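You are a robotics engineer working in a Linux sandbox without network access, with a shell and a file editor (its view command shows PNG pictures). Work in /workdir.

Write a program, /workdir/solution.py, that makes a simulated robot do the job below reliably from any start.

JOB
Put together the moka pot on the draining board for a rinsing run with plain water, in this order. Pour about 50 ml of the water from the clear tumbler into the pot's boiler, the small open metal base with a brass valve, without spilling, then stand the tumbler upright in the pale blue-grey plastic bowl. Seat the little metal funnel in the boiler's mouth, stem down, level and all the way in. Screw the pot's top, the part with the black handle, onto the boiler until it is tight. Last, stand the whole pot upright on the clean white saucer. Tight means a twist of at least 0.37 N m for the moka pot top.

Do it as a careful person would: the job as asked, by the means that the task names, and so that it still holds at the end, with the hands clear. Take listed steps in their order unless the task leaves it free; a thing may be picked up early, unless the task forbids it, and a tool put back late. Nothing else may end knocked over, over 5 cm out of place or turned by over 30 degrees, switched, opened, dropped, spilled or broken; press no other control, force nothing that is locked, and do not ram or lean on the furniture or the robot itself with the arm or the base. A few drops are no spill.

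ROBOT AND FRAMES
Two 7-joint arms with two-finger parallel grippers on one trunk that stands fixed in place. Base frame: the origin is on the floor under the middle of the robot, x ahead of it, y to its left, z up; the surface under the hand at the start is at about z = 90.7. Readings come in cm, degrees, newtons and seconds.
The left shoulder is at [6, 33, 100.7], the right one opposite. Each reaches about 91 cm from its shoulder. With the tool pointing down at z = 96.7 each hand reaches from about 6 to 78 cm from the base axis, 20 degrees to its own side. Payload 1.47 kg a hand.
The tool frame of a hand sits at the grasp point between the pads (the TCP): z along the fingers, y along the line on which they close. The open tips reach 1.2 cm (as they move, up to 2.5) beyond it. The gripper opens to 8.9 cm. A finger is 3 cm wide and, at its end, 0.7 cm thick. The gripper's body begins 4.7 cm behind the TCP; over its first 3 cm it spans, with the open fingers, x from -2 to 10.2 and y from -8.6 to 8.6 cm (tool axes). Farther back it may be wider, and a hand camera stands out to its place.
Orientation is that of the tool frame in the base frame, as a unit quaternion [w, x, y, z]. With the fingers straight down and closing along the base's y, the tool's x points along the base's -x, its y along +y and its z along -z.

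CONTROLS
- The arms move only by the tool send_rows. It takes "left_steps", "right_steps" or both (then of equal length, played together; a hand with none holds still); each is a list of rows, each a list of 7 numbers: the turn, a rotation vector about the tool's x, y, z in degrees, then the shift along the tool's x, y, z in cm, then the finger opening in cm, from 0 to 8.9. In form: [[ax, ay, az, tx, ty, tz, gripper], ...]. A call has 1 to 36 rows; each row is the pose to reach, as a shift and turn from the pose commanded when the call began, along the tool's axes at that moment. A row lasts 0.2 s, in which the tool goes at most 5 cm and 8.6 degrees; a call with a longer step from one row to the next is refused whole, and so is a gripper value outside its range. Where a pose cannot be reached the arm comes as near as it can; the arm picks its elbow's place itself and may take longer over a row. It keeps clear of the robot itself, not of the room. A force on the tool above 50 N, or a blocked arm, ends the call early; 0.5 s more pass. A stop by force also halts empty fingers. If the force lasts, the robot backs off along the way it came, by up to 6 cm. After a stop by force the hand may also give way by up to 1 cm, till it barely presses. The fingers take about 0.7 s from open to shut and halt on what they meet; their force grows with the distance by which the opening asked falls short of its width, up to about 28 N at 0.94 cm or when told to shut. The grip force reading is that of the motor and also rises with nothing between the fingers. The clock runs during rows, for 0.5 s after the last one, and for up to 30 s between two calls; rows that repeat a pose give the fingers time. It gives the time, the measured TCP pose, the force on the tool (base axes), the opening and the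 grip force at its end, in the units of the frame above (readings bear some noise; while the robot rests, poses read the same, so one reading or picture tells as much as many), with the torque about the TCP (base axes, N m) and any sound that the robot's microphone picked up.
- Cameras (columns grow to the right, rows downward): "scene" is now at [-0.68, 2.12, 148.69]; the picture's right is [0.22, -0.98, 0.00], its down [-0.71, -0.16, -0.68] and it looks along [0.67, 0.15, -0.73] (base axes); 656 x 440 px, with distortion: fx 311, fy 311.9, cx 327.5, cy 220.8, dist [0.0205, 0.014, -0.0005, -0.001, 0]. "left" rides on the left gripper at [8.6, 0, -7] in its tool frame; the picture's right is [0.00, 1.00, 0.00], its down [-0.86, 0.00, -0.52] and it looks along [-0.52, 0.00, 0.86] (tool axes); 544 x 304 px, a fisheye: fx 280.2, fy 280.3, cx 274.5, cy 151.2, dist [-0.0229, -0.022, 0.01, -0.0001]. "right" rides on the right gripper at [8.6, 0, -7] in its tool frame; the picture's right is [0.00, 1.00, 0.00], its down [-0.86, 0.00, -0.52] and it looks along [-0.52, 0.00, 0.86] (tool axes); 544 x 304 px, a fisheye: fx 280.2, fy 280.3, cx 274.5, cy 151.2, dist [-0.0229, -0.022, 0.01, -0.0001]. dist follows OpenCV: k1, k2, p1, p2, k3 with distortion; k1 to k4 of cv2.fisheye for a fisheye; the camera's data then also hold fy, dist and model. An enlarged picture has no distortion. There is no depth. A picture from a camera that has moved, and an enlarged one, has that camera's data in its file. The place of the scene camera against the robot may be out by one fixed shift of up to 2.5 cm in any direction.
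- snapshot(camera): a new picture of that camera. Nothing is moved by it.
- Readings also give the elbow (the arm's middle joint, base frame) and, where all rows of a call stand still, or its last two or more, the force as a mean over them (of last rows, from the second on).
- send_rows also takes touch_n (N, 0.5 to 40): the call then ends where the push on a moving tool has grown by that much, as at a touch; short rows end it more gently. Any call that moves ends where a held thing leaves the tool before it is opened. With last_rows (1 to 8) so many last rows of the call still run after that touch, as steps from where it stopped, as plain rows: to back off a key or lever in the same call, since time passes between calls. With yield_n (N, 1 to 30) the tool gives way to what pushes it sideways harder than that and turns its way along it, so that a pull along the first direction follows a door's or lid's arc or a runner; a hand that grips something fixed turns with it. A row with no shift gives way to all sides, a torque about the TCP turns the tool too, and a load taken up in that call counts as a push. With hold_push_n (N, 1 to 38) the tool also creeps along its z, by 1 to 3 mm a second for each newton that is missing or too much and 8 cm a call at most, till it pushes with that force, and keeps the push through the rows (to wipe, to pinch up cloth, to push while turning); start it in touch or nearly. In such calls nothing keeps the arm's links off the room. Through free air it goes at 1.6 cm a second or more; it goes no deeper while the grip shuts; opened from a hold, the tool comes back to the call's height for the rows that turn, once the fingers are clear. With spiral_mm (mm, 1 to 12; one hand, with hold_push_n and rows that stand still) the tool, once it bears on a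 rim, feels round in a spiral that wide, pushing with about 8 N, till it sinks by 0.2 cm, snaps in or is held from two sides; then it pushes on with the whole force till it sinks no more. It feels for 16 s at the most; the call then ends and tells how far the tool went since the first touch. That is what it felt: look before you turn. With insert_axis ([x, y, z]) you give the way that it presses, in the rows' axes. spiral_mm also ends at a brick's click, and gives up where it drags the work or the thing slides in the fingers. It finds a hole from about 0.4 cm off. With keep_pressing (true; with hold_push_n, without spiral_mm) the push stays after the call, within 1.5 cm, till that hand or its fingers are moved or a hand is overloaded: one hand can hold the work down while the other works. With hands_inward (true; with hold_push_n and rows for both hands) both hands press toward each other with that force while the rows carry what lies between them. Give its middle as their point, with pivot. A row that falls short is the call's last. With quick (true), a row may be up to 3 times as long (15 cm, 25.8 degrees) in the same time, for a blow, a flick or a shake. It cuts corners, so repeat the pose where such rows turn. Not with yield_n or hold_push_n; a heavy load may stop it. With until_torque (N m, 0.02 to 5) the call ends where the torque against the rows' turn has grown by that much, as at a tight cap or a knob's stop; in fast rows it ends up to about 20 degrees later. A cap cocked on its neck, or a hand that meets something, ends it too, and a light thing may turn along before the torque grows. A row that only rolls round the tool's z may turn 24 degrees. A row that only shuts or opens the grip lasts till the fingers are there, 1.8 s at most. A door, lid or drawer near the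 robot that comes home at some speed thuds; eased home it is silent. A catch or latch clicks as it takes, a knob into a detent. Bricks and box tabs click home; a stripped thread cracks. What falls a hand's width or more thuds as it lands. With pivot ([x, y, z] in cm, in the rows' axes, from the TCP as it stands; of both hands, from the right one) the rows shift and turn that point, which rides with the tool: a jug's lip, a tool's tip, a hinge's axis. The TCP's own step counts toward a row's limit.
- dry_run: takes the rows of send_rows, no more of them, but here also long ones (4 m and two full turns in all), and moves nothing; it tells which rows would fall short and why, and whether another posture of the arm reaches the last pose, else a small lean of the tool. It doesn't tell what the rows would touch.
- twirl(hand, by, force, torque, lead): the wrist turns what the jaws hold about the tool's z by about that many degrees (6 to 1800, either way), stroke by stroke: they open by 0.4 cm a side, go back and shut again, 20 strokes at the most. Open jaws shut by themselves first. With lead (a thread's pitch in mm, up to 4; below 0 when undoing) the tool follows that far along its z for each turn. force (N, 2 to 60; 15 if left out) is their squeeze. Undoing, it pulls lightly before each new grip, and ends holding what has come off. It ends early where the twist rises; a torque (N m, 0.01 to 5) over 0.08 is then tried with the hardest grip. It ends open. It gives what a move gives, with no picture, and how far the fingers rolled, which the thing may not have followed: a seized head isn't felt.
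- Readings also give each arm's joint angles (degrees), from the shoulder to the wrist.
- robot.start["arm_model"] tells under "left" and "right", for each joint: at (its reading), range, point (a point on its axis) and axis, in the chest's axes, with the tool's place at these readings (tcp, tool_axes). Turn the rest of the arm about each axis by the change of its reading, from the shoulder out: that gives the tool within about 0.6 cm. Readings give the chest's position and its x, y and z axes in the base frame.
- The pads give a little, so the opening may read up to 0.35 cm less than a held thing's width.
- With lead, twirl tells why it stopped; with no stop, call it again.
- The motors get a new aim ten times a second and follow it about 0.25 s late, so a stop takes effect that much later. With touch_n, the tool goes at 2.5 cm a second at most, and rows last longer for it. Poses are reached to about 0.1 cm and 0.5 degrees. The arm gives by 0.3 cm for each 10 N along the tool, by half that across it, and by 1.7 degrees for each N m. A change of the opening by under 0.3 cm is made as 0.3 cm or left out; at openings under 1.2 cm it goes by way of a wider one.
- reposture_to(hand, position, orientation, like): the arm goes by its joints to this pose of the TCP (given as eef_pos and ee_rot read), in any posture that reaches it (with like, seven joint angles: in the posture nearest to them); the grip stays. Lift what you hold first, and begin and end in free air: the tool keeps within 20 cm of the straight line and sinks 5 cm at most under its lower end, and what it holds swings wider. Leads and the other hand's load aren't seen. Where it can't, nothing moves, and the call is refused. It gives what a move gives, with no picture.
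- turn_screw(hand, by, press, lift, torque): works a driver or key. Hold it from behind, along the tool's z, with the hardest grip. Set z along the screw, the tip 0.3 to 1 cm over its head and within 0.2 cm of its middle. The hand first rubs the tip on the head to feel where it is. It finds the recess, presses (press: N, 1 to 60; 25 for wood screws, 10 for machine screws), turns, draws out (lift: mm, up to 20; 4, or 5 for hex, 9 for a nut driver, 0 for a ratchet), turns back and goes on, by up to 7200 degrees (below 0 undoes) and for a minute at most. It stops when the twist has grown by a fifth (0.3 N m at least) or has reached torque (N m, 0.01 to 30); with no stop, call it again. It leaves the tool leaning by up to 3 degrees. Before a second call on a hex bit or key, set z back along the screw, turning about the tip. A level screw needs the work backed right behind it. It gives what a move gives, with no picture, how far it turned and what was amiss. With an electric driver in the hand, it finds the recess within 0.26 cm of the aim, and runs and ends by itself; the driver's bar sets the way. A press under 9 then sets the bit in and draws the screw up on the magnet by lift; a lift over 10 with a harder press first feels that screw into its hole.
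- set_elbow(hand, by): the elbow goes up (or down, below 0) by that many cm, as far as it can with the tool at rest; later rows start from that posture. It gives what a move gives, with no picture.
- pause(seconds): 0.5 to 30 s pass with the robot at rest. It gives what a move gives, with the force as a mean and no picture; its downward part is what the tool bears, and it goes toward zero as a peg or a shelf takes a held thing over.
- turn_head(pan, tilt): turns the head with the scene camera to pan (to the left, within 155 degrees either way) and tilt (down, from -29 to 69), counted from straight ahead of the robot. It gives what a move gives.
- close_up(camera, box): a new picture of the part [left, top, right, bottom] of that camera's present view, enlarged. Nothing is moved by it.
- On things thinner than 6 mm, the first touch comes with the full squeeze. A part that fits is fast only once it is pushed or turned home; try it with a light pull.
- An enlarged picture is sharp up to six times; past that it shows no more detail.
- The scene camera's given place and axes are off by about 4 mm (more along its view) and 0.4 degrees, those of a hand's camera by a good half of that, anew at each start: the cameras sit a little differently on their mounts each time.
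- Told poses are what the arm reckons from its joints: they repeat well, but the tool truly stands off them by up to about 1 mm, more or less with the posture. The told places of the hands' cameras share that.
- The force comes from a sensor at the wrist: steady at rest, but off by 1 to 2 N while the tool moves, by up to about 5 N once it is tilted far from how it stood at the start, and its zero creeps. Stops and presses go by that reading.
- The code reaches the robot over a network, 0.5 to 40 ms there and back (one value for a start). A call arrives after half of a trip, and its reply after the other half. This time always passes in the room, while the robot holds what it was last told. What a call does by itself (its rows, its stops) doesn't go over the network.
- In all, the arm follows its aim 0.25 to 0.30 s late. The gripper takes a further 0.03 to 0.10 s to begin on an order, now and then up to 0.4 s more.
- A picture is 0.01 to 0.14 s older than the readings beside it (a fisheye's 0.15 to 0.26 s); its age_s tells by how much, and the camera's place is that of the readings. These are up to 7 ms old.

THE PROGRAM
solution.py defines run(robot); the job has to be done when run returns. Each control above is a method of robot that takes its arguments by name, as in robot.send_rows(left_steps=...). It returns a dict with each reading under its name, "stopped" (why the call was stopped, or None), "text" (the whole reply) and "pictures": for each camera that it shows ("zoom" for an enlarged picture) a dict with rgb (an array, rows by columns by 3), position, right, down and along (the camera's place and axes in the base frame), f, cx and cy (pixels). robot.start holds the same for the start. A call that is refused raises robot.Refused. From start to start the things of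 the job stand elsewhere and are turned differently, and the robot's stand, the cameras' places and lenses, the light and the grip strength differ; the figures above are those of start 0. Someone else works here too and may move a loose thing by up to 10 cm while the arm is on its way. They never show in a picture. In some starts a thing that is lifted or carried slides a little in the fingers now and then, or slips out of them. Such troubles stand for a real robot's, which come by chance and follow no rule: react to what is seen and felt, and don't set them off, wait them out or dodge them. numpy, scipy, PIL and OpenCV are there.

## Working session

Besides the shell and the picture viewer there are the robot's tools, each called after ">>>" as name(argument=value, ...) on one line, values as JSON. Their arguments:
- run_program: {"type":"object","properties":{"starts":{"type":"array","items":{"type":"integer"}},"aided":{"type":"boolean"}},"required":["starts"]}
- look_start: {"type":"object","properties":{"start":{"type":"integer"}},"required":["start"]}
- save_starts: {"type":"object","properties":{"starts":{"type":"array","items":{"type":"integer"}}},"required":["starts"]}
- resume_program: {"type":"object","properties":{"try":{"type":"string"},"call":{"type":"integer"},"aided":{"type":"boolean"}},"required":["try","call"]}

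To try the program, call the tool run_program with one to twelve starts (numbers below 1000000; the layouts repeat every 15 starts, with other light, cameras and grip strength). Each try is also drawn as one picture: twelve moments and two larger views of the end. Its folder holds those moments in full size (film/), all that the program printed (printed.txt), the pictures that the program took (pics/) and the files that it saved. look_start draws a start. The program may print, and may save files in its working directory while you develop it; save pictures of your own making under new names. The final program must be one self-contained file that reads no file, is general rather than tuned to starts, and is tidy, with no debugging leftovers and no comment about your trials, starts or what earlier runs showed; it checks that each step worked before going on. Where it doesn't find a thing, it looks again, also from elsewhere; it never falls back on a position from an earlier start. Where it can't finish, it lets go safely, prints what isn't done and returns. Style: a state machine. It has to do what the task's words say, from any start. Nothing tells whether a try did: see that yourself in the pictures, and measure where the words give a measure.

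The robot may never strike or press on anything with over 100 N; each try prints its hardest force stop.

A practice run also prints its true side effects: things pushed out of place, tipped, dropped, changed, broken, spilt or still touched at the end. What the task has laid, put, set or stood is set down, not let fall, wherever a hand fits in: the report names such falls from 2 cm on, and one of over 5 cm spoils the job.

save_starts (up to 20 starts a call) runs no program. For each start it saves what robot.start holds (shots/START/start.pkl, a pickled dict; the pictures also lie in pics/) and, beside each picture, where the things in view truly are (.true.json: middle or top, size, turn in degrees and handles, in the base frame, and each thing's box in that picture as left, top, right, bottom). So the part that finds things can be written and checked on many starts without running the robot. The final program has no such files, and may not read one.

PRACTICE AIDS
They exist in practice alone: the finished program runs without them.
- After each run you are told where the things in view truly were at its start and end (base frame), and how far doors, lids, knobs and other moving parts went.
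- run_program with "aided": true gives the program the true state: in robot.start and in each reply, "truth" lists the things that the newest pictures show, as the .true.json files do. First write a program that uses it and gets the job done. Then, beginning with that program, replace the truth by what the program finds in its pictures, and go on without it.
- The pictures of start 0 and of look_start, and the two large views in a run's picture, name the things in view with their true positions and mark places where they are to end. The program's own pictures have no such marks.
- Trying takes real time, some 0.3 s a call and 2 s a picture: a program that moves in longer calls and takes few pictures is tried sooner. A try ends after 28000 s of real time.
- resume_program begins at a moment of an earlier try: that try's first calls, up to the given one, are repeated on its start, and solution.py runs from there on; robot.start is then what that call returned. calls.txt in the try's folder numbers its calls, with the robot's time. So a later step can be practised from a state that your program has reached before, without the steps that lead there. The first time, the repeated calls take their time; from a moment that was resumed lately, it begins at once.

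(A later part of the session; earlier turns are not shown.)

>>> run_program(starts=[136,137,138,139,140,141,142,143,144,145,146,147])

```text
start 136: the program ran to its end; ended at 497 s after 363 calls; force stops 0; side effects: none; picture: runs/059_start136/film.png
truly, at the start (base frame, cm): tumbler middle [44.0, 34.6, 95.0], turned 100.0 degrees; moka pot boiler middle [42.3, 15.6, 93.3], turned 28.0 degrees; moka pot funnel middle [40.0, 0.5, 93.1], turned -167.0 degrees; moka boiler top [42.3, 15.7, 90.9], turned 28.0 degrees; saucer middle [54.6, -17.0, 91.7], turned -155.0 degrees; moka pot lid middle [56.0, 6.6, 98.2], turned to -0.0 degrees (shut 0.0, open 110.0); moka pot top middle [56.0, 5.3, 94.0], turned -90.0 degrees; thirteenth curtain ring middle [23.2, 38.8, 83.7], slid to -0.0 (shut 0.0, open 55.2); twelfth curtain ring middle [23.2, 43.9, 83.7], slid to 0.0 (shut 0.0, open 50.9); mesh basket middle [75.0, -7.4, 98.3], turned -90.0 degrees; eleventh curtain ring middle [23.2, 48.5, 83.7], slid to -0.0 (shut 0.0, open 47.1)
truly, at the end (base frame, cm): tumbler middle [67.7, 38.9, 95.3], turned 128.0 degrees; moka pot boiler middle [54.5, -17.0, 94.1], turned 147.0 degrees; moka pot funnel middle [54.5, -17.1, 94.5], turned -57.0 degrees; moka boiler top [54.5, -17.1, 91.7], turned 147.0 degrees; saucer middle [54.6, -17.0, 91.7], turned -155.0 degrees; mug middle [56.5, -61.5, 96.7], turned -55.0 degrees; eleventh curtain ring middle [23.2, 48.5, 83.7], slid to -0.0 (shut 0.0, open 47.1); twelfth curtain ring middle [23.2, 43.9, 83.7], slid to 0.0 (shut 0.0, open 50.9); tenth curtain ring middle [23.2, 56.7, 83.8], slid to -0.0 (shut 0.0, open 39.7); worn scouring pad middle [57.2, -48.5, 92.6]; thirteenth curtain ring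 middle [23.2, 38.8, 83.7], slid to -0.0 (shut 0.0, open 55.2); ninth curtain ring middle [23.2, 62.4, 83.8], slid to 0.0 (shut 0.0, open 34.8); eighth curtain ring middle [23.2, 68.4, 83.9], slid to -0.0 (shut 0.0, open 29.5)
truly, parts that move: moka pot lid turns from 0 (shut) to 110 (open) degrees: -0 at the start, -0 to -0 on the way, -0 at the end; thirteenth curtain ring slides from 0 (shut) to 552 (open) mm: -0 at the start, -0 to -0 on the way, -0 at the end; twelfth curtain ring slides from 0 (shut) to 509 (open) mm: 0 at the start, 0 to 0 on the way, 0 at the end; eleventh curtain ring slides from 0 (shut) to 471 (open) mm: -0 at the start, -0 to -0 on the way, -0 at the end; tenth curtain ring slides from 0 (shut) to 397 (open) mm: -0 at the start, -0 to -0 on the way, -0 at the end; ninth curtain ring slides from 0 (shut) to 348 (open) mm: 0 at the start, 0 to 0 on the way, 0 at the end; eighth curtain ring slides from 0 (shut) to 295 (open) mm: -0 at the start, -0 to -0 on the way, -0 at the end; dishwasher programme dial turns from 0 (shut) to 180 (open) degrees: 0 at the start, 0 to 0 on the way, 0 at the end
Trouble in screwing the top on: the top slipped out of the fingers.
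Done, with 60 ml of water in the pot and its top tightened to 0.53 N m.

start 137: the program ran to its end; ended at 519 s after 377 calls; force stops 0; side effects: none; picture: runs/059_start137/film.png
truly, at the start (base frame, cm): tumbler middle [47.8, 34.3, 94.9], turned -32.0 degrees; moka pot boiler middle [54.0, 17.6, 93.2], turned 14.0 degrees; moka pot funnel middle [39.3, 20.2, 93.0], turned 127.0 degrees; moka boiler top [54.0, 17.7, 90.9], turned 14.0 degrees; saucer middle [49.0, -21.3, 91.7], turned 85.0 degrees; moka pot lid middle [56.0, 1.2, 98.2], turned to -0.0 degrees (shut 0.0, open 110.0); moka pot top middle [56.0, -0.1, 94.0], turned -90.0 degrees
truly, at the end (base frame, cm): tumbler middle [69.8, 33.0, 95.4], turned -24.0 degrees; moka pot boiler middle [49.1, -21.3, 94.1], turned 166.0 degrees; suds bowl top [69.6, 32.8, 90.8], turned 19.0 degrees; moka pot funnel middle [49.1, -21.4, 94.5], turned -123.0 degrees; moka boiler top [49.1, -21.3, 91.7], turned 166.0 degrees; saucer middle [49.0, -21.3, 91.7], turned 85.0 degrees; tenth curtain ring middle [23.2, 51.7, 83.8], slid to -0.0 (shut 0.0, open 39.7); moka pot lid middle [49.1, -21.2, 103.6], turned to -0.0 degrees (shut 0.0, open 110.0); eleventh curtain ring middle [23.2, 43.5, 83.7], slid to -0.0 (shut 0.0, open 47.1); ninth curtain ring middle [23.2, 57.4, 83.8], slid to 0.0 (shut 0.0, open 34.8); mug middle [56.5, -66.5, 96.7], turned -55.0 degrees; worn scouring pad middle [57.2, -53.5, 92.6]; twelfth curtain ring middle [23.2, 38.9, 83.7], slid to 0.0 (shut 0.0, open 50.9); eighth curtain ring middle [23.2, 63.4, 83.9], slid to -0.0 (shut 0.0, open 29.5); moka pot top middle [50.3, -21.6, 99.3], turned -15.0 degrees; thirteenth curtain ring middle [23.2, 33.8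, 83.7], slid to -0.0 (shut 0.0, open 55.2)
truly, parts that move: moka pot lid turns from 0 (shut) to 110 (open) degrees: -0 at the start, -0 to -0 on the way, -0 at the end; tenth curtain ring slides from 0 (shut) to 397 (open) mm: -0 at the start, -0 to -0 on the way, -0 at the end; eleventh curtain ring slides from 0 (shut) to 471 (open) mm: -0 at the start, -0 to -0 on the way, -0 at the end; ninth curtain ring slides from 0 (shut) to 348 (open) mm: 0 at the start, 0 to 0 on the way, 0 at the end; twelfth curtain ring slides from 0 (shut) to 509 (open) mm: 0 at the start, 0 to 0 on the way, 0 at the end; eighth curtain ring slides from 0 (shut) to 295 (open) mm: -0 at the start, -0 to -0 on the way, -0 at the end; thirteenth curtain ring slides from 0 (shut) to 552 (open) mm: -0 at the start, -0 to -0 on the way, -0 at the end; seventh curtain ring slides from 0 (shut) to 252 (open) mm: -0 at the start, -0 to -0 on the way, -0 at the end
Trouble in standing the pot on the saucer: the saucer has been moved.
Done, with 48 ml of water in the pot and its top tightened to 0.55 N m.

start 138: the program ran to its end; ended at 443 s after 305 calls; force stops 0; side effects: none; picture: runs/059_start138/film.png
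truly, at the start (base frame, cm): tumbler middle [46.5, 27.2, 95.0], turned 168.0 degrees; moka pot boiler middle [42.3, 5.7, 93.3], turned 52.0 degrees; moka pot funnel middle [36.6, 18.7, 93.0], turned -149.0 degrees; moka boiler top [42.3, 5.7, 90.9], turned 52.0 degrees; saucer middle [44.6, -20.9, 91.7], turned -177.0 degrees; moka pot lid middle [56.0, 1.0, 98.2], turned to -0.0 degrees (shut 0.0, open 110.0); moka pot top middle [56.0, -0.3, 94.0], turned -90.0 degrees; thirteenth curtain ring middle [23.2, 33.8, 83.7], slid to -0.0 (shut 0.0, open 55.2); twelfth curtain ring middle [23.2, 38.9, 83.7], slid to 0.0 (shut 0.0, open 50.9); small plastic bowl middle [68.1, 26.2, 94.2], turned 24.0 degrees
truly, at the end (base frame, cm): tumbler middle [68.2, 26.1, 95.4], turned 69.0 degrees; moka pot boiler middle [44.7, -20.9, 94.1], turned 148.0 degrees; suds bowl top [68.1, 26.2, 90.8], turned 24.0 degrees; moka pot funnel middle [44.6, -20.9, 94.5], turned -56.0 degrees; moka boiler top [44.6, -20.9, 91.7], turned 148.0 degrees; saucer middle [44.6, -20.9, 91.7], turned -177.0 degrees; moka pot lid middle [44.6, -20.9, 103.6], turned to -0.0 degrees (shut 0.0, open 110.0); tenth curtain ring middle [23.2, 51.7, 83.8], slid to -0.0 (shut 0.0, open 39.7); moka pot top middle [45.4, -21.8, 99.3], turned -48.0 degrees; eleventh curtain ring middle [23.2, 43.5, 83.7], slid to -0.0 (shut 0.0, open 47.1); ninth curtain ring middle [23.2, 57.4, 83.8], slid to 0.0 (shut 0.0, open 34.8); mug middle [56.5, -66.5, 96.7], turned -55.0 degrees; worn scouring pad middle [57.2, -53.5, 92.6]; twelfth curtain ring middle [23.2, 38.9, 83.7], slid to 0.0 (shut 0.0, open 50.9); thirteenth curtain ring middle [23.2, 33.8, 83.7], slid to -0.0 (shut 0.0, open 55.2)
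truly, parts that move: moka pot lid turns from 0 (shut) to 110 (open) degrees: -0 at the start, -0 to -0 on the way, -0 at the end; thirteenth curtain ring slides from 0 (shut) to 552 (open) mm: -0 at the start, -0 to -0 on the way, -0 at the end; twelfth curtain ring slides from 0 (shut) to 509 (open) mm: 0 at the start, 0 to 0 on the way, 0 at the end; tenth curtain ring slides from 0 (shut) to 397 (open) mm: -0 at the start, -0 to -0 on the way, -0 at the end; eleventh curtain ring slides from 0 (shut) to 471 (open) mm: -0 at the start, -0 to -0 on the way, -0 at the end; ninth curtain ring slides from 0 (shut) to 348 (open) mm: 0 at the start, 0 to 0 on the way, 0 at the end; seventh curtain ring slides from 0 (shut) to 252 (open) mm: -0 at the start, -0 to -0 on the way, -0 at the end; dishwasher power key slides from 0 (shut) to 2 (open) mm: -0 at the start, -0 to -0 on the way, -0 at the end
Done, with 50 ml of water in the pot and its top tightened to 0.55 N m.

start 139: the program ran to its end; ended at 420 s after 328 calls; force stops 0; side effects: water glass tipped; water glass was dropped, not set down; picture: runs/059_start139/film.png
truly, at the start (base frame, cm): tumbler middle [61.0, 25.6, 95.0], turned 152.0 degrees; moka pot boiler middle [38.5, 7.7, 93.2], turned -93.0 degrees; suds bowl top [55.8, 9.9, 90.9], turned 84.0 degrees; moka pot funnel middle [36.6, -16.1, 93.2], turned 158.0 degrees; moka boiler top [38.6, 7.7, 90.9], turned -93.0 degrees; saucer middle [57.8, -29.6, 91.7], turned -25.0 degrees; moka pot lid middle [56.0, -5.5, 98.2], turned to -0.0 degrees (shut 0.0, open 110.0); moka pot top middle [56.0, -6.8, 94.0], turned -90.0 degrees; seventh curtain ring middle [23.2, 63.6, 83.9], slid to -0.0 (shut 0.0, open 25.2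); eighth curtain ring middle [23.2, 58.4, 83.9], slid to -0.0 (shut 0.0, open 29.5); sixth curtain ring middle [23.2, 69.7, 83.9], slid to 0.0 (shut 0.0, open 19.9); ninth curtain ring middle [23.2, 52.4, 83.8], slid to 0.0 (shut 0.0, open 34.8); fifth curtain ring middle [23.2, 75.2, 84.0], slid to -0.0 (shut 0.0, open 15.2); tenth curtain ring middle [23.2, 46.7, 83.8], slid to -0.0 (shut 0.0, open 39.7); fourth curtain ring middle [23.2, 77.6, 84.0], slid to 0.0 (shut 0.0, open 13.6); small plastic bowl middle [55.8, 9.9, 94.3], turned 84.0 degrees
truly, at the end (base frame, cm): tumbler middle [62.1, 27.4, 94.1], turned 154.0 degrees; moka pot boiler middle [38.5, 7.7, 93.2], turned -93.0 degrees; suds bowl top [55.7, 9.6, 90.9], turned 84.0 degrees; moka pot funnel middle [36.6, -16.1, 93.2], turned 158.0 degrees; moka boiler top [38.6, 7.7, 90.9], turned -93.0 degrees; saucer middle [57.8, -29.6, 91.7], turned -25.0 degrees; ninth curtain ring middle [23.2, 52.4, 83.8], slid to 0.0 (shut 0.0, open 34.8); tenth curtain ring middle [23.2, 46.7, 83.8], slid to -0.0 (shut 0.0, open 39.7); eighth curtain ring middle [23.2, 58.4, 83.9], slid to -0.0 (shut 0.0, open 29.5); eleventh curtain ring middle [23.2, 38.5, 83.7], slid to -0.0 (shut 0.0, open 47.1); worn scouring pad middle [57.2, -58.5, 92.6]; seventh curtain ring middle [23.2, 63.6, 83.9], slid to -0.0 (shut 0.0, open 25.2); mug middle [56.5, -71.5, 96.7], turned -55.0 degrees; twelfth curtain ring middle [23.2, 33.9, 83.7], slid to 0.0 (shut 0.0, open 50.9); sixth curtain ring middle [23.2, 69.7, 83.9], slid to 0.0 (shut 0.0, open 19.9); thirteenth curtain ring middle [23.2, 28.8, 83.7], slid to -0.0 (shut 0.0, open 55.2)
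truly, parts that move: moka pot lid turns from 0 (shut) to 110 (open) degrees: -0 at the start, -0 to -0 on the way, -0 at the end; seventh curtain ring slides from 0 (shut) to 252 (open) mm: -0 at the start, -0 to -0 on the way, -0 at the end; eighth curtain ring slides from 0 (shut) to 295 (open) mm: -0 at the start, -0 to -0 on the way, -0 at the end; sixth curtain ring slides from 0 (shut) to 199 (open) mm: 0 at the start, 0 to 0 on the way, 0 at the end; ninth curtain ring slides from 0 (shut) to 348 (open) mm: 0 at the start, 0 to 0 on the way, 0 at the end; fifth curtain ring slides from 0 (shut) to 152 (open) mm: -0 at the start, -0 to -0 on the way, -0 at the end; tenth curtain ring slides from 0 (shut) to 397 (open) mm: -0 at the start, -0 to -0 on the way, -0 at the end; fourth curtain ring slides from 0 (shut) to 136 (open) mm: 0 at the start, 0 to 0 on the way, 0 at the end
Trouble in standing the tumbler in the bowl: the tumbler slipped out of the fingers.
Trouble in standing the tumbler in the bowl: the bowl is not where it was.
Trouble in standing the tumbler in the bowl: the bowl is not where it was.
Trouble in standing the tumbler in the bowl: the bowl is not where it was.
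Trouble in standing the tumbler in the bowl: the bowl is not where it was.
Trouble in standing the tumbler in the bowl: the bowl is not where it was.
Trouble in standing the tumbler in the bowl: the bowl is not where it was.
Trouble in standing the tumbler in the bowl: the bowl is not where it was.
Stopped. Not done: standing the tumbler in the bowl; seating the funnel; screwing the top on; tightening the top; standing the pot on the saucer.

start 140: the program ran to its end; ended at 445 s after 315 calls; force stops 0; side effects: none; picture: runs/059_start140/film.png
truly, at the start (base frame, cm): tumbler middle [56.9, 40.2, 94.9], turned -109.0 degrees; moka pot boiler middle [42.5, 10.5, 93.3], turned -14.0 degrees; moka pot funnel middle [43.1, 0.9, 93.1], turned 27.0 degrees; moka boiler top [42.5, 10.6, 90.9], turned -14.0 degrees; saucer middle [57.8, -20.0, 91.7], turned -139.0 degrees; moka pot lid middle [58.2, -1.9, 98.3], turned to -0.0 degrees (shut 0.0, open 110.0); moka pot top middle [58.2, -3.2, 94.1], turned -90.0 degrees
truly, at the end (base frame, cm): tumbler middle [68.8, 21.5, 95.5], turned -103.0 degrees; moka pot boiler middle [57.9, -20.0, 94.1], turned 121.0 degrees; suds bowl top [68.7, 21.4, 90.9], turned 12.0 degrees; moka pot funnel middle [57.8, -20.0, 94.5], turned 150.0 degrees; moka boiler top [57.8, -20.1, 91.8], turned 121.0 degrees; saucer middle [57.8, -20.0, 91.7], turned -139.0 degrees; eleventh curtain ring middle [28.2, 48.5, 83.7], slid to -0.0 (shut 0.0, open 47.1); twelfth curtain ring middle [28.2, 43.9, 83.7], slid to 0.0 (shut 0.0, open 50.9); tenth curtain ring middle [28.2, 56.7, 83.8], slid to -0.0 (shut 0.0, open 39.7); ninth curtain ring middle [28.2, 62.4, 83.8], slid to 0.0 (shut 0.0, open 34.8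); mug middle [61.5, -61.5, 96.7], turned -55.0 degrees; eighth curtain ring middle [28.2, 68.4, 83.9], slid to -0.0 (shut 0.0, open 29.5); worn scouring pad middle [62.2, -48.5, 92.6]; seventh curtain ring middle [28.2, 73.6, 83.9], slid to -0.0 (shut 0.0, open 25.2); moka pot lid middle [57.8, -20.0, 103.6], turned to -0.0 degrees (shut 0.0, open 110.0)
truly, parts that move: moka pot lid turns from 0 (shut) to 110 (open) degrees: -0 at the start, -0 to -0 on the way, -0 at the end; eleventh curtain ring slides from 0 (shut) to 471 (open) mm: -0 at the start, -0 to -0 on the way, -0 at the end; twelfth curtain ring slides from 0 (shut) to 509 (open) mm: 0 at the start, 0 to 0 on the way, 0 at the end; tenth curtain ring slides from 0 (shut) to 397 (open) mm: -0 at the start, -0 to -0 on the way, -0 at the end; ninth curtain ring slides from 0 (shut) to 348 (open) mm: 0 at the start, 0 to 0 on the way, 0 at the end; eighth curtain ring slides from 0 (shut) to 295 (open) mm: -0 at the start, -0 to -0 on the way, -0 at the end; seventh curtain ring slides from 0 (shut) to 252 (open) mm: -0 at the start, -0 to -0 on the way, -0 at the end; dishwasher programme dial turns from 0 (shut) to 180 (open) degrees: 0 at the start, 0 to 0 on the way, 0 at the end
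Done, with 48 ml of water in the pot and its top tightened to 0.52 N m.

start 141: the program ran to its end; ended at 536 s after 375 calls; force stops 0; side effects: none; picture: runs/059_start141/film.png
truly, at the start (base frame, cm): tumbler middle [42.4, 22.0, 95.0], turned 158.0 degrees; moka pot boiler middle [51.1, 7.9, 93.2], turned 149.0 degrees; moka pot funnel middle [45.9, -4.1, 93.1], turned 173.0 degrees; moka boiler top [51.1, 7.9, 90.9], turned 149.0 degrees; saucer middle [45.6, -22.8, 91.7], turned -63.0 degrees; moka pot lid middle [61.0, -8.4, 98.3], turned to -0.0 degrees (shut 0.0, open 110.0); moka pot top middle [61.0, -9.7, 94.1], turned -90.0 degrees; thirteenth curtain ring middle [28.2, 28.8, 83.7], slid to -0.0 (shut 0.0, open 55.2); twelfth curtain ring middle [28.2, 33.9, 83.7], slid to 0.0 (shut 0.0, open 50.9)
truly, at the end (base frame, cm): tumbler middle [67.4, 8.3, 95.5], turned 172.0 degrees; moka pot boiler middle [45.5, -22.8, 94.1], turned -92.0 degrees; suds bowl top [67.3, 8.3, 90.9], turned 150.0 degrees; moka pot funnel middle [45.5, -22.8, 94.5], turned -73.0 degrees; moka boiler top [45.5, -22.8, 91.7], turned -92.0 degrees; saucer middle [45.6, -22.8, 91.7], turned -63.0 degrees; moka pot lid middle [45.5, -22.8, 103.5], turned to -0.0 degrees (shut 0.0, open 110.0); ninth curtain ring middle [28.2, 52.4, 83.8], slid to 0.0 (shut 0.0, open 34.8); tenth curtain ring middle [28.2, 46.7, 83.8], slid to -0.0 (shut 0.0, open 39.7); moka pot top middle [46.5, -23.5, 99.3], turned -36.0 degrees; eighth curtain ring middle [28.2, 58.4, 83.9], slid to -0.0 (shut 0.0, open 29.5); eleventh curtain ring middle [28.2, 38.5, 83.7], slid to -0.0 (shut 0.0, open 47.1); twelfth curtain ring middle [28.2, 33.9, 83.7], slid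 to 0.0 (shut 0.0, open 50.9); thirteenth curtain ring middle [28.2, 28.8, 83.7], slid to -0.0 (shut 0.0, open 55.2); worn scouring pad middle [62.2, -58.5, 92.6]
truly, parts that move: moka pot lid turns from 0 (shut) to 110 (open) degrees: -0 at the start, -0 to -0 on the way, -0 at the end; thirteenth curtain ring slides from 0 (shut) to 552 (open) mm: -0 at the start, -0 to -0 on the way, -0 at the end; twelfth curtain ring slides from 0 (shut) to 509 (open) mm: 0 at the start, 0 to 0 on the way, 0 at the end; ninth curtain ring slides from 0 (shut) to 348 (open) mm: 0 at the start, 0 to 0 on the way, 0 at the end; tenth curtain ring slides from 0 (shut) to 397 (open) mm: -0 at the start, -0 to -0 on the way, -0 at the end; eighth curtain ring slides from 0 (shut) to 295 (open) mm: -0 at the start, -0 to -0 on the way, -0 at the end; eleventh curtain ring slides from 0 (shut) to 471 (open) mm: -0 at the start, -0 to -0 on the way, -0 at the end; seventh curtain ring slides from 0 (shut) to 252 (open) mm: -0 at the start, -0 to -0 on the way, -0 at the end
Trouble in pouring 50 ml of water into the boiler: the tumbler has slid in the fingers.
Done, with 48 ml of water in the pot and its top tightened to 0.61 N m.

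start 142: the program ran to its end; ended at 461 s after 333 calls; force stops 0; side effects: none; picture: runs/059_start142/film.png
truly, at the start (base frame, cm): tumbler middle [40.8, 30.0, 95.0], turned -163.0 degrees; moka pot boiler middle [39.3, 17.8, 93.2], turned 41.0 degrees; suds bowl top [64.7, 29.1, 90.8], turned 6.0 degrees; moka pot funnel middle [50.0, 11.6, 93.0], turned 103.0 degrees; moka boiler top [39.3, 17.8, 90.9], turned 41.0 degrees; saucer middle [46.1, -21.0, 91.7], turned 15.0 degrees; moka pot lid middle [56.0, 1.9, 98.2], turned to -0.0 degrees (shut 0.0, open 110.0); moka pot top middle [56.0, 0.6, 94.0], turned -90.0 degrees
truly, at the end (base frame, cm): tumbler middle [64.9, 29.0, 95.4], turned -169.0 degrees; moka pot boiler middle [46.1, -20.9, 94.1], turned 139.0 degrees; suds bowl top [64.7, 29.1, 90.8], turned 6.0 degrees; moka pot funnel middle [46.1, -21.0, 94.5], turned -164.0 degrees; moka boiler top [46.1, -21.0, 91.7], turned 139.0 degrees; saucer middle [46.1, -21.0, 91.7], turned 15.0 degrees; moka pot lid middle [46.1, -20.9, 103.6], turned to -0.0 degrees (shut 0.0, open 110.0); tenth curtain ring middle [23.2, 51.7, 83.8], slid to -0.0 (shut 0.0, open 39.7); eleventh curtain ring middle [23.2, 43.5, 83.7], slid to -0.0 (shut 0.0, open 47.1); ninth curtain ring middle [23.2, 57.4, 83.8], slid to 0.0 (shut 0.0, open 34.8); mug middle [56.5, -66.5, 96.7], turned -55.0 degrees; moka pot top middle [47.0, -21.6, 99.3], turned -35.0 degrees; worn scouring pad middle [57.2, -53.5, 92.6]; twelfth curtain ring middle [23.2, 38.9, 83.7], slid to 0.0 (shut 0.0, open 50.9); eighth curtain ring middle [23.2, 63.4, 83.9], slid to -0.0 (shut 0.0, open 29.5); thirteenth curtain ring middle [23.2, 33.8, 83.7], slid to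 -0.0 (shut 0.0, open 55.2)
truly, parts that move: moka pot lid turns from 0 (shut) to 110 (open) degrees: -0 at the start, -0 to -0 on the way, -0 at the end; tenth curtain ring slides from 0 (shut) to 397 (open) mm: -0 at the start, -0 to -0 on the way, -0 at the end; eleventh curtain ring slides from 0 (shut) to 471 (open) mm: -0 at the start, -0 to -0 on the way, -0 at the end; ninth curtain ring slides from 0 (shut) to 348 (open) mm: 0 at the start, 0 to 0 on the way, 0 at the end; twelfth curtain ring slides from 0 (shut) to 509 (open) mm: 0 at the start, 0 to 0 on the way, 0 at the end; eighth curtain ring slides from 0 (shut) to 295 (open) mm: -0 at the start, -0 to -0 on the way, -0 at the end; thirteenth curtain ring slides from 0 (shut) to 552 (open) mm: -0 at the start, -0 to -0 on the way, -0 at the end; seventh curtain ring slides from 0 (shut) to 252 (open) mm: -0 at the start, -0 to -0 on the way, -0 at the end
Done, with 54 ml of water in the pot and its top tightened to 0.54 N m.

start 143: the program ran to its end; ended at 467 s after 338 calls; force stops 0; side effects: none; picture: runs/059_start143/film.png
truly, at the start (base frame, cm): tumbler middle [56.6, 11.4, 95.1], turned 128.0 degrees; moka pot boiler middle [41.1, 8.7, 93.3], turned 76.0 degrees; suds bowl top [61.1, 27.5, 90.8], turned -102.0 degrees; moka pot funnel middle [44.9, 21.5, 93.0], turned -57.0 degrees; moka boiler top [41.0, 8.7, 90.9], turned 76.0 degrees; saucer middle [42.2, -7.2, 91.6], turned 80.0 degrees; moka pot lid middle [56.0, -2.3, 98.3], turned to -0.0 degrees (shut 0.0, open 110.0); moka pot top middle [56.0, -3.6, 94.1], turned -90.0 degrees; thirteenth curtain ring middle [23.2, 33.8, 83.7], slid to -0.0 (shut 0.0, open 55.2); small plastic bowl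 middle [61.1, 27.5, 94.2], turned -102.0 degrees; twelfth curtain ring middle [23.2, 38.9, 83.7], slid to 0.0 (shut 0.0, open 50.9); eleventh curtain ring middle [23.2, 43.5, 83.7], slid to -0.0 (shut 0.0, open 47.1)
truly, at the end (base frame, cm): tumbler middle [61.2, 27.4, 95.4], turned 89.0 degrees; moka pot boiler middle [42.2, -7.2, 94.0], turned 154.0 degrees; suds bowl top [61.1, 27.5, 90.8], turned -102.0 degrees; moka pot funnel middle [42.2, -7.2, 94.4], turned 12.0 degrees; moka boiler top [42.2, -7.2, 91.6], turned 154.0 degrees; saucer middle [42.2, -7.2, 91.6], turned 80.0 degrees; tenth curtain ring middle [23.2, 51.7, 83.8], slid to -0.0 (shut 0.0, open 39.7); eleventh curtain ring middle [23.2, 43.5, 83.7], slid to -0.0 (shut 0.0, open 47.1); ninth curtain ring middle [23.2, 57.4, 83.8], slid to 0.0 (shut 0.0, open 34.8); mug middle [56.5, -66.5, 96.7], turned -55.0 degrees; worn scouring pad middle [57.2, -53.5, 92.6]; twelfth curtain ring middle [23.2, 38.9, 83.7], slid to 0.0 (shut 0.0, open 50.9); eighth curtain ring middle [23.2, 63.4, 83.9], slid to -0.0 (shut 0.0, open 29.5); thirteenth curtain ring middle [23.2, 33.8, 83.7], slid to -0.0 (shut 0.0, open 55.2); seventh curtain ring middle [23.2, 68.6, 83.9], slid to -0.0 (shut 0.0, open 25.2)
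truly, parts that move: moka pot lid turns from 0 (shut) to 110 (open) degrees: -0 at the start, -0 to -0 on the way, -0 at the end; thirteenth curtain ring slides from 0 (shut) to 552 (open) mm: -0 at the start, -0 to -0 on the way, -0 at the end; twelfth curtain ring slides from 0 (shut) to 509 (open) mm: 0 at the start, 0 to 0 on the way, 0 at the end; eleventh curtain ring slides from 0 (shut) to 471 (open) mm: -0 at the start, -0 to -0 on the way, -0 at the end; tenth curtain ring slides from 0 (shut) to 397 (open) mm: -0 at the start, -0 to -0 on the way, -0 at the end; ninth curtain ring slides from 0 (shut) to 348 (open) mm: 0 at the start, 0 to 0 on the way, 0 at the end; eighth curtain ring slides from 0 (shut) to 295 (open) mm: -0 at the start, -0 to -0 on the way, -0 at the end; seventh curtain ring slides from 0 (shut) to 252 (open) mm: -0 at the start, -0 to -0 on the way, -0 at the end
Done, with 49 ml of water in the pot and its top tightened to 0.54 N m.

start 144: the program ran to its end; ended at 532 s after 381 calls; force stops 0; side effects: none; picture: runs/059_start144/film.png
truly, at the start (base frame, cm): tumbler middle [47.4, 27.7, 95.0], turned 103.0 degrees; moka pot boiler middle [60.9, 13.2, 93.2], turned 54.0 degrees; moka pot funnel middle [49.3, 9.6, 93.0], turned 178.0 degrees; moka boiler top [60.9, 13.2, 90.9], turned 54.0 degrees; saucer middle [68.0, -22.3, 91.7], turned -95.0 degrees; moka pot lid middle [66.0, 0.0, 98.2], turned to -0.0 degrees (shut 0.0, open 110.0); moka pot top middle [66.0, -1.2, 94.0], turned -90.0 degrees; thirteenth curtain ring middle [33.2, 33.8, 83.7], slid to -0.0 (shut 0.0, open 55.2); twelfth curtain ring middle [33.2, 38.9, 83.7], slid to 0.0 (shut 0.0, open 50.9); eleventh curtain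 ring middle [33.2, 43.5, 83.7], slid to -0.0 (shut 0.0, open 47.1)
truly, at the end (base frame, cm): tumbler middle [76.5, 27.6, 95.4], turned 21.0 degrees; moka pot boiler middle [67.8, -22.4, 94.1], turned -151.0 degrees; suds bowl top [76.3, 27.8, 90.8], turned -12.0 degrees; moka pot funnel middle [67.9, -22.4, 94.5], turned -26.0 degrees; moka boiler top [67.9, -22.4, 91.7], turned -151.0 degrees; saucer middle [68.0, -22.3, 91.7], turned -95.0 degrees; tenth curtain ring middle [33.2, 51.7, 83.8], slid to -0.0 (shut 0.0, open 39.7); eleventh curtain ring middle [33.2, 43.5, 83.7], slid to -0.0 (shut 0.0, open 47.1); ninth curtain ring middle [33.2, 57.4, 83.8], slid to 0.0 (shut 0.0, open 34.8); twelfth curtain ring middle [33.2, 38.9, 83.7], slid to 0.0 (shut 0.0, open 50.9); eighth curtain ring middle [33.2, 63.4, 83.9], slid to -0.0 (shut 0.0, open 29.5); seventh curtain ring middle [33.2, 68.6, 83.9], slid to -0.0 (shut 0.0, open 25.2)
truly, parts that move: moka pot lid turns from 0 (shut) to 110 (open) degrees: -0 at the start, -0 to -0 on the way, -0 at the end; thirteenth curtain ring slides from 0 (shut) to 552 (open) mm: -0 at the start, -0 to -0 on the way, -0 at the end; twelfth curtain ring slides from 0 (shut) to 509 (open) mm: 0 at the start, 0 to 0 on the way, 0 at the end; eleventh curtain ring slides from 0 (shut) to 471 (open) mm: -0 at the start, -0 to -0 on the way, -0 at the end; tenth curtain ring slides from 0 (shut) to 397 (open) mm: -0 at the start, -0 to -0 on the way, -0 at the end; ninth curtain ring slides from 0 (shut) to 348 (open) mm: 0 at the start, 0 to 0 on the way, 0 at the end; eighth curtain ring slides from 0 (shut) to 295 (open) mm: -0 at the start, -0 to -0 on the way, -0 at the end; seventh curtain ring slides from 0 (shut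) to 252 (open) mm: -0 at the start, -0 to -0 on the way, -0 at the end
Done, with 48 ml of water in the pot and its top tightened to 0.53 N m.

start 145: the program ran to its end; ended at 497 s after 365 calls; force stops 0; side effects: none; picture: runs/059_start145/film.png
truly, at the start (base frame, cm): tumbler middle [48.5, 17.0, 95.0], turned 75.0 degrees; moka pot boiler middle [38.5, 5.3, 93.3], turned 48.0 degrees; suds bowl top [68.1, 9.3, 90.9], turned 164.0 degrees; moka pot funnel middle [39.4, -14.8, 93.2], turned -138.0 degrees; moka boiler top [38.5, 5.3, 90.9], turned 48.0 degrees; saucer middle [48.8, -28.6, 91.7], turned 165.0 degrees; moka pot lid middle [50.7, -11.9, 98.3], turned to -0.0 degrees (shut 0.0, open 110.0); moka pot top middle [50.7, -13.2, 94.1], turned -90.0 degrees; mesh basket middle [70.2, -25.9, 98.7], turned -90.0 degrees
truly, at the end (base frame, cm): tumbler middle [68.2, 9.2, 95.5], turned 66.0 degrees; moka pot boiler middle [48.9, -28.5, 94.1], turned 156.0 degrees; suds bowl top [68.1, 9.3, 90.9], turned 164.0 degrees; moka pot funnel middle [48.8, -28.6, 94.5], turned -22.0 degrees; moka boiler top [48.9, -28.6, 91.8], turned 156.0 degrees; saucer middle [48.8, -28.6, 91.7], turned 165.0 degrees; moka pot lid middle [48.9, -28.5, 103.6], turned to -0.0 degrees (shut 0.0, open 110.0); moka pot top middle [49.9, -29.2, 99.4], turned -30.0 degrees; ninth curtain ring middle [23.2, 52.4, 83.8], slid to 0.0 (shut 0.0, open 34.8); tenth curtain ring middle [23.2, 46.7, 83.8], slid to -0.0 (shut 0.0, open 39.7); eighth curtain ring middle [23.2, 58.4, 83.9], slid to -0.0 (shut 0.0, open 29.5); eleventh curtain ring middle [23.2, 38.5, 83.7], slid to -0.0 (shut 0.0, open 47.1); worn scouring pad middle [57.2, -58.5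, 92.6]; seventh curtain ring middle [23.2, 63.6, 83.9], slid to -0.0 (shut 0.0, open 25.2); mug middle [56.5, -71.5, 96.7], turned -55.0 degrees; twelfth curtain ring middle [23.2, 33.9, 83.7], slid to 0.0 (shut 0.0, open 50.9)
truly, parts that move: moka pot lid turns from 0 (shut) to 110 (open) degrees: -0 at the start, -0 to -0 on the way, -0 at the end; ninth curtain ring slides from 0 (shut) to 348 (open) mm: 0 at the start, 0 to 0 on the way, 0 at the end; tenth curtain ring slides from 0 (shut) to 397 (open) mm: -0 at the start, -0 to -0 on the way, -0 at the end; eighth curtain ring slides from 0 (shut) to 295 (open) mm: -0 at the start, -0 to -0 on the way, -0 at the end; eleventh curtain ring slides from 0 (shut) to 471 (open) mm: -0 at the start, -0 to -0 on the way, -0 at the end; seventh curtain ring slides from 0 (shut) to 252 (open) mm: -0 at the start, -0 to -0 on the way, -0 at the end; twelfth curtain ring slides from 0 (shut) to 509 (open) mm: 0 at the start, 0 to 0 on the way, 0 at the end; sixth curtain ring slides from 0 (shut) to 199 (open) mm: 0 at the start, 0 to 0 on the way, 0 at the end
Trouble in pouring 50 ml of water into the boiler: the tumbler has slid in the fingers.
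Done, with 51 ml of water in the pot and its top tightened to 0.52 N m.

start 146: the program ran to its end; ended at 467 s after 331 calls; force stops 0; side effects: none; picture: runs/059_start146/film.png
truly, at the start (base frame, cm): tumbler middle [50.5, 38.6, 94.9], turned -95.0 degrees; moka pot boiler middle [47.7, 12.9, 93.3], turned 5.0 degrees; moka pot funnel middle [42.0, 0.2, 93.1], turned -73.0 degrees; moka boiler top [47.7, 12.9, 90.9], turned 5.0 degrees; saucer middle [59.8, -17.7, 91.7], turned -110.0 degrees; moka pot lid middle [61.0, 4.7, 98.2], turned to -0.0 degrees (shut 0.0, open 110.0); moka pot top middle [61.0, 3.4, 94.0], turned -90.0 degrees; thirteenth curtain ring middle [28.2, 38.8, 83.7], slid to -0.0 (shut 0.0, open 55.2); twelfth curtain ring middle [28.2, 43.9, 83.7], slid to 0.0 (shut 0.0, open 50.9)
truly, at the end (base frame, cm): tumbler middle [72.0, 21.2, 95.5], turned -81.0 degrees; moka pot boiler middle [59.8, -17.7, 94.1], turned 82.0 degrees; suds bowl top [72.0, 21.1, 90.9], turned 44.0 degrees; moka pot funnel middle [59.6, -17.7, 94.5], turned 3.0 degrees; moka boiler top [59.7, -17.7, 91.7], turned 82.0 degrees; saucer middle [59.8, -17.7, 91.7], turned -110.0 degrees; eleventh curtain ring middle [28.2, 48.5, 83.7], slid to -0.0 (shut 0.0, open 47.1); twelfth curtain ring middle [28.2, 43.9, 83.7], slid to 0.0 (shut 0.0, open 50.9); tenth curtain ring middle [28.2, 56.7, 83.8], slid to -0.0 (shut 0.0, open 39.7); thirteenth curtain ring middle [28.2, 38.8, 83.7], slid to -0.0 (shut 0.0, open 55.2); ninth curtain ring middle [28.2, 62.4, 83.8], slid to 0.0 (shut 0.0, open 34.8); mug middle [61.5, -61.5, 96.7], turned -55.0 degrees; eighth curtain ring middle [28.2, 68.4, 83.9], slid to -0.0 (shut 0.0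, open 29.5); worn scouring pad middle [62.2, -48.5, 92.6]; seventh curtain ring middle [28.2, 73.6, 83.9], slid to -0.0 (shut 0.0, open 25.2)
truly, parts that move: moka pot lid turns from 0 (shut) to 110 (open) degrees: -0 at the start, -0 to -0 on the way, -0 at the end; thirteenth curtain ring slides from 0 (shut) to 552 (open) mm: -0 at the start, -0 to -0 on the way, -0 at the end; twelfth curtain ring slides from 0 (shut) to 509 (open) mm: 0 at the start, 0 to 0 on the way, 0 at the end; eleventh curtain ring slides from 0 (shut) to 471 (open) mm: -0 at the start, -0 to -0 on the way, -0 at the end; tenth curtain ring slides from 0 (shut) to 397 (open) mm: -0 at the start, -0 to -0 on the way, -0 at the end; ninth curtain ring slides from 0 (shut) to 348 (open) mm: 0 at the start, 0 to 0 on the way, 0 at the end; eighth curtain ring slides from 0 (shut) to 295 (open) mm: -0 at the start, -0 to -0 on the way, -0 at the end; seventh curtain ring slides from 0 (shut) to 252 (open) mm: -0 at the start, -0 to -0 on the way, -0 at the end
Done, with 49 ml of water in the pot and its top tightened to 0.53 N m.

start 147: the program ran to its end; ended at 546 s after 381 calls; force stops 0; side effects: none; picture: runs/059_start147/film.png
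truly, at the start (base frame, cm): tumbler middle [42.2, 30.9, 95.0], turned -177.0 degrees; moka pot boiler middle [51.5, 8.3, 93.3], turned -118.0 degrees; moka pot funnel middle [49.4, -4.1, 93.1], turned -114.0 degrees; moka boiler top [51.6, 8.3, 90.9], turned -118.0 degrees; saucer middle [53.2, -25.6, 91.7], turned 41.0 degrees; moka pot lid middle [58.2, -6.9, 98.3], turned to -0.0 degrees (shut 0.0, open 110.0); moka pot top middle [58.2, -8.2, 94.1], turned -90.0 degrees; thirteenth curtain ring middle [28.1, 33.8, 83.7], slid to -0.0 (shut 0.0, open 55.2)
truly, at the end (base frame, cm): tumbler middle [69.6, 30.7, 95.4], turned 125.0 degrees; moka pot boiler middle [53.2, -25.7, 94.1], turned 0.0 degrees; suds bowl top [69.5, 30.7, 90.8], turned -47.0 degrees; moka pot funnel middle [53.2, -25.7, 94.5], turned 116.0 degrees; moka boiler top [53.2, -25.6, 91.8], turned 0.0 degrees; saucer middle [53.2, -25.6, 91.7], turned 41.0 degrees; tenth curtain ring middle [28.1, 51.7, 83.8], slid to -0.0 (shut 0.0, open 39.7); moka pot lid middle [53.2, -25.6, 103.6], turned to -0.0 degrees (shut 0.0, open 110.0); eleventh curtain ring middle [28.1, 43.5, 83.7], slid to -0.0 (shut 0.0, open 47.1); ninth curtain ring middle [28.1, 57.4, 83.8], slid to 0.0 (shut 0.0, open 34.8); twelfth curtain ring middle [28.1, 38.9, 83.7], slid to 0.0 (shut 0.0, open 50.9); moka pot top middle [54.3, -26.1, 99.4], turned -28.0 degrees; thirteenth curtain ring middle [28.1, 33.8, 83.7], slid to -0.0 (shut 0.0, open 55.2); mug middle [61.5, -66.5, 96.7], turned -55.0 degrees; worn scouring pad middle [62.2, -53.5, 92.6]
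truly, parts that move: moka pot lid turns from 0 (shut) to 110 (open) degrees: -0 at the start, -0 to -0 on the way, -0 at the end; thirteenth curtain ring slides from 0 (shut) to 552 (open) mm: -0 at the start, -0 to -0 on the way, -0 at the end; tenth curtain ring slides from 0 (shut) to 397 (open) mm: -0 at the start, -0 to -0 on the way, -0 at the end; eleventh curtain ring slides from 0 (shut) to 471 (open) mm: -0 at the start, -0 to -0 on the way, -0 at the end; ninth curtain ring slides from 0 (shut) to 348 (open) mm: 0 at the start, 0 to 0 on the way, 0 at the end; twelfth curtain ring slides from 0 (shut) to 509 (open) mm: 0 at the start, 0 to 0 on the way, 0 at the end; eighth curtain ring slides from 0 (shut) to 295 (open) mm: -0 at the start, -0 to -0 on the way, -0 at the end; seventh curtain ring slides from 0 (shut) to 252 (open) mm: -0 at the start, -0 to -0 on the way, -0 at the end
Trouble in seating the funnel: the fingers met 0.0 cm, not the funnel.
Trouble in seating the funnel: the funnel is not where it was.
Done, with 49 ml of water in the pot and its top tightened to 0.55 N m.
```

```bash
cd /workdir; cp solution.py dev/final_v3.py; cat runs/059_start139/printed.txt; wc -l runs/059_start139/calls.txt; sed -n 60,200p runs/059_start139/calls.txt | cut -c1-200
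```

```text
Trouble in standing the tumbler in the bowl: the tumbler slipped out of the fingers.
Trouble in standing the tumbler in the bowl: the bowl is not where it was.
Trouble in standing the tumbler in the bowl: the bowl is not where it was.
Trouble in standing the tumbler in the bowl: the bowl is not where it was.
Trouble in standing the tumbler in the bowl: the bowl is not where it was.
Trouble in standing the tumbler in the bowl: the bowl is not where it was.
Trouble in standing the tumbler in the bowl: the bowl is not where it was.
Trouble in standing the tumbler in the bowl: the bowl is not where it was.
Stopped. Not done: standing the tumbler in the bowl; seating the funnel; screwing the top on; tightening the top; standing the pot on the saucer.
328 runs/059_start139/calls.txt
60 84.8 s send_rows
61 85.6 s send_rows
62 86.9 s send_rows
63 88.2 s send_rows
64 89.8 s pause
65 90.8 s pause
66 90.8 s snapshot
67 95.0 s send_rows
68 95.7 s send_rows
69 100.9 s send_rows
70 101.6 s send_rows
71 105.4 s send_rows
72 106.1 s send_rows
73 107.1 s pause
74 107.1 s snapshot
75 108.3 s send_rows
76 108.3 s dry_run
77 109.3 s pause
78 109.3 s snapshot
79 113.2 s send_rows
80 117.4 s send_rows
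81 118.9 s pause
82 119.9 s pause
83 119.9 s snapshot
84 121.7 s pause
85 122.7 s pause
86 122.7 s snapshot
87 127.0 s send_rows
88 127.7 s send_rows
89 128.5 s send_rows
90 133.7 s send_rows
91 134.4 s send_rows
92 135.2 s send_rows
93 135.9 s send_rows
94 136.9 s pause
95 136.9 s snapshot
96 138.0 s send_rows
97 138.7 s send_rows
98 143.3 s send_rows
99 144.6 s send_rows
100 146.8 s send_rows
101 147.5 s send_rows
102 148.2 s send_rows
103 151.6 s send_rows
104 152.3 s send_rows
105 153.3 s pause
106 153.3 s snapshot
107 153.5 s close_up
108 154.7 s send_rows
109 156.4 s send_rows
110 157.4 s pause
111 157.4 s snapshot
112 157.5 s close_up
113 158.7 s send_rows
114 159.7 s pause
115 159.7 s snapshot
116 162.1 s send_rows
117 162.8 s send_rows
118 163.6 s send_rows
119 164.9 s send_rows
120 166.2 s send_rows
121 169.3 s send_rows
122 170.7 s send_rows
123 172.2 s send_rows
124 175.5 s send_rows
125 178.1 s send_rows
126 178.8 s send_rows
127 179.7 s send_rows
128 181.0 s send_rows
129 182.0 s pause
130 182.0 s snapshot
131 183.9 s send_rows
132 185.0 s pause
133 185.0 s snapshot
134 185.0 s close_up
135 185.0 s close_up
136 187.5 s send_rows
137 189.1 s set_elbow
138 190.9 s send_rows
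139 191.9 s pause
140 191.9 s snapshot
141 193.8 s send_rows
142 194.8 s pause
143 194.8 s snapshot
144 194.9 s close_up
145 194.9 s close_up
146 200.9 s send_rows
147 203.4 s send_rows
148 204.2 s send_rows
149 204.9 s send_rows
150 205.9 s pause
151 205.9 s snapshot
152 209.4 s send_rows
153 210.1 s send_rows
154 212.5 s send_rows
155 213.2 s send_rows
156 214.9 s send_rows
157 215.9 s pause
158 216.0 s snapshot
159 217.7 s send_rows
160 218.7 s pause
161 218.7 s snapshot
162 218.7 s close_up
163 218.7 s close_up
164 221.1 s send_rows
165 221.8 s send_rows
166 223.6 s send_rows
167 224.6 s pause
168 224.6 s snapshot
169 226.3 s send_rows
170 227.4 s pause
171 227.4 s snapshot
172 227.4 s close_up
173 227.4 s close_up
174 233.2 s send_rows
175 234.0 s send_rows
176 236.3 s send_rows
177 237.3 s pause
178 237.3 s snapshot
179 240.6 s send_rows
180 243.3 s send_rows
181 244.1 s send_rows
182 245.4 s set_elbow
183 247.2 s send_rows
184 248.2 s pause
185 248.2 s snapshot
186 249.9 s send_rows
187 250.9 s pause
188 250.9 s snapshot
189 251.0 s close_up
190 251.0 s close_up
191 253.7 s send_rows
192 254.5 s send_rows
193 255.5 s set_elbow
194 257.2 s send_rows
195 258.2 s pause
196 258.2 s snapshot
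197 260.0 s send_rows
198 261.0 s pause
199 261.0 s snapshot
200 261.0 s close_up
```

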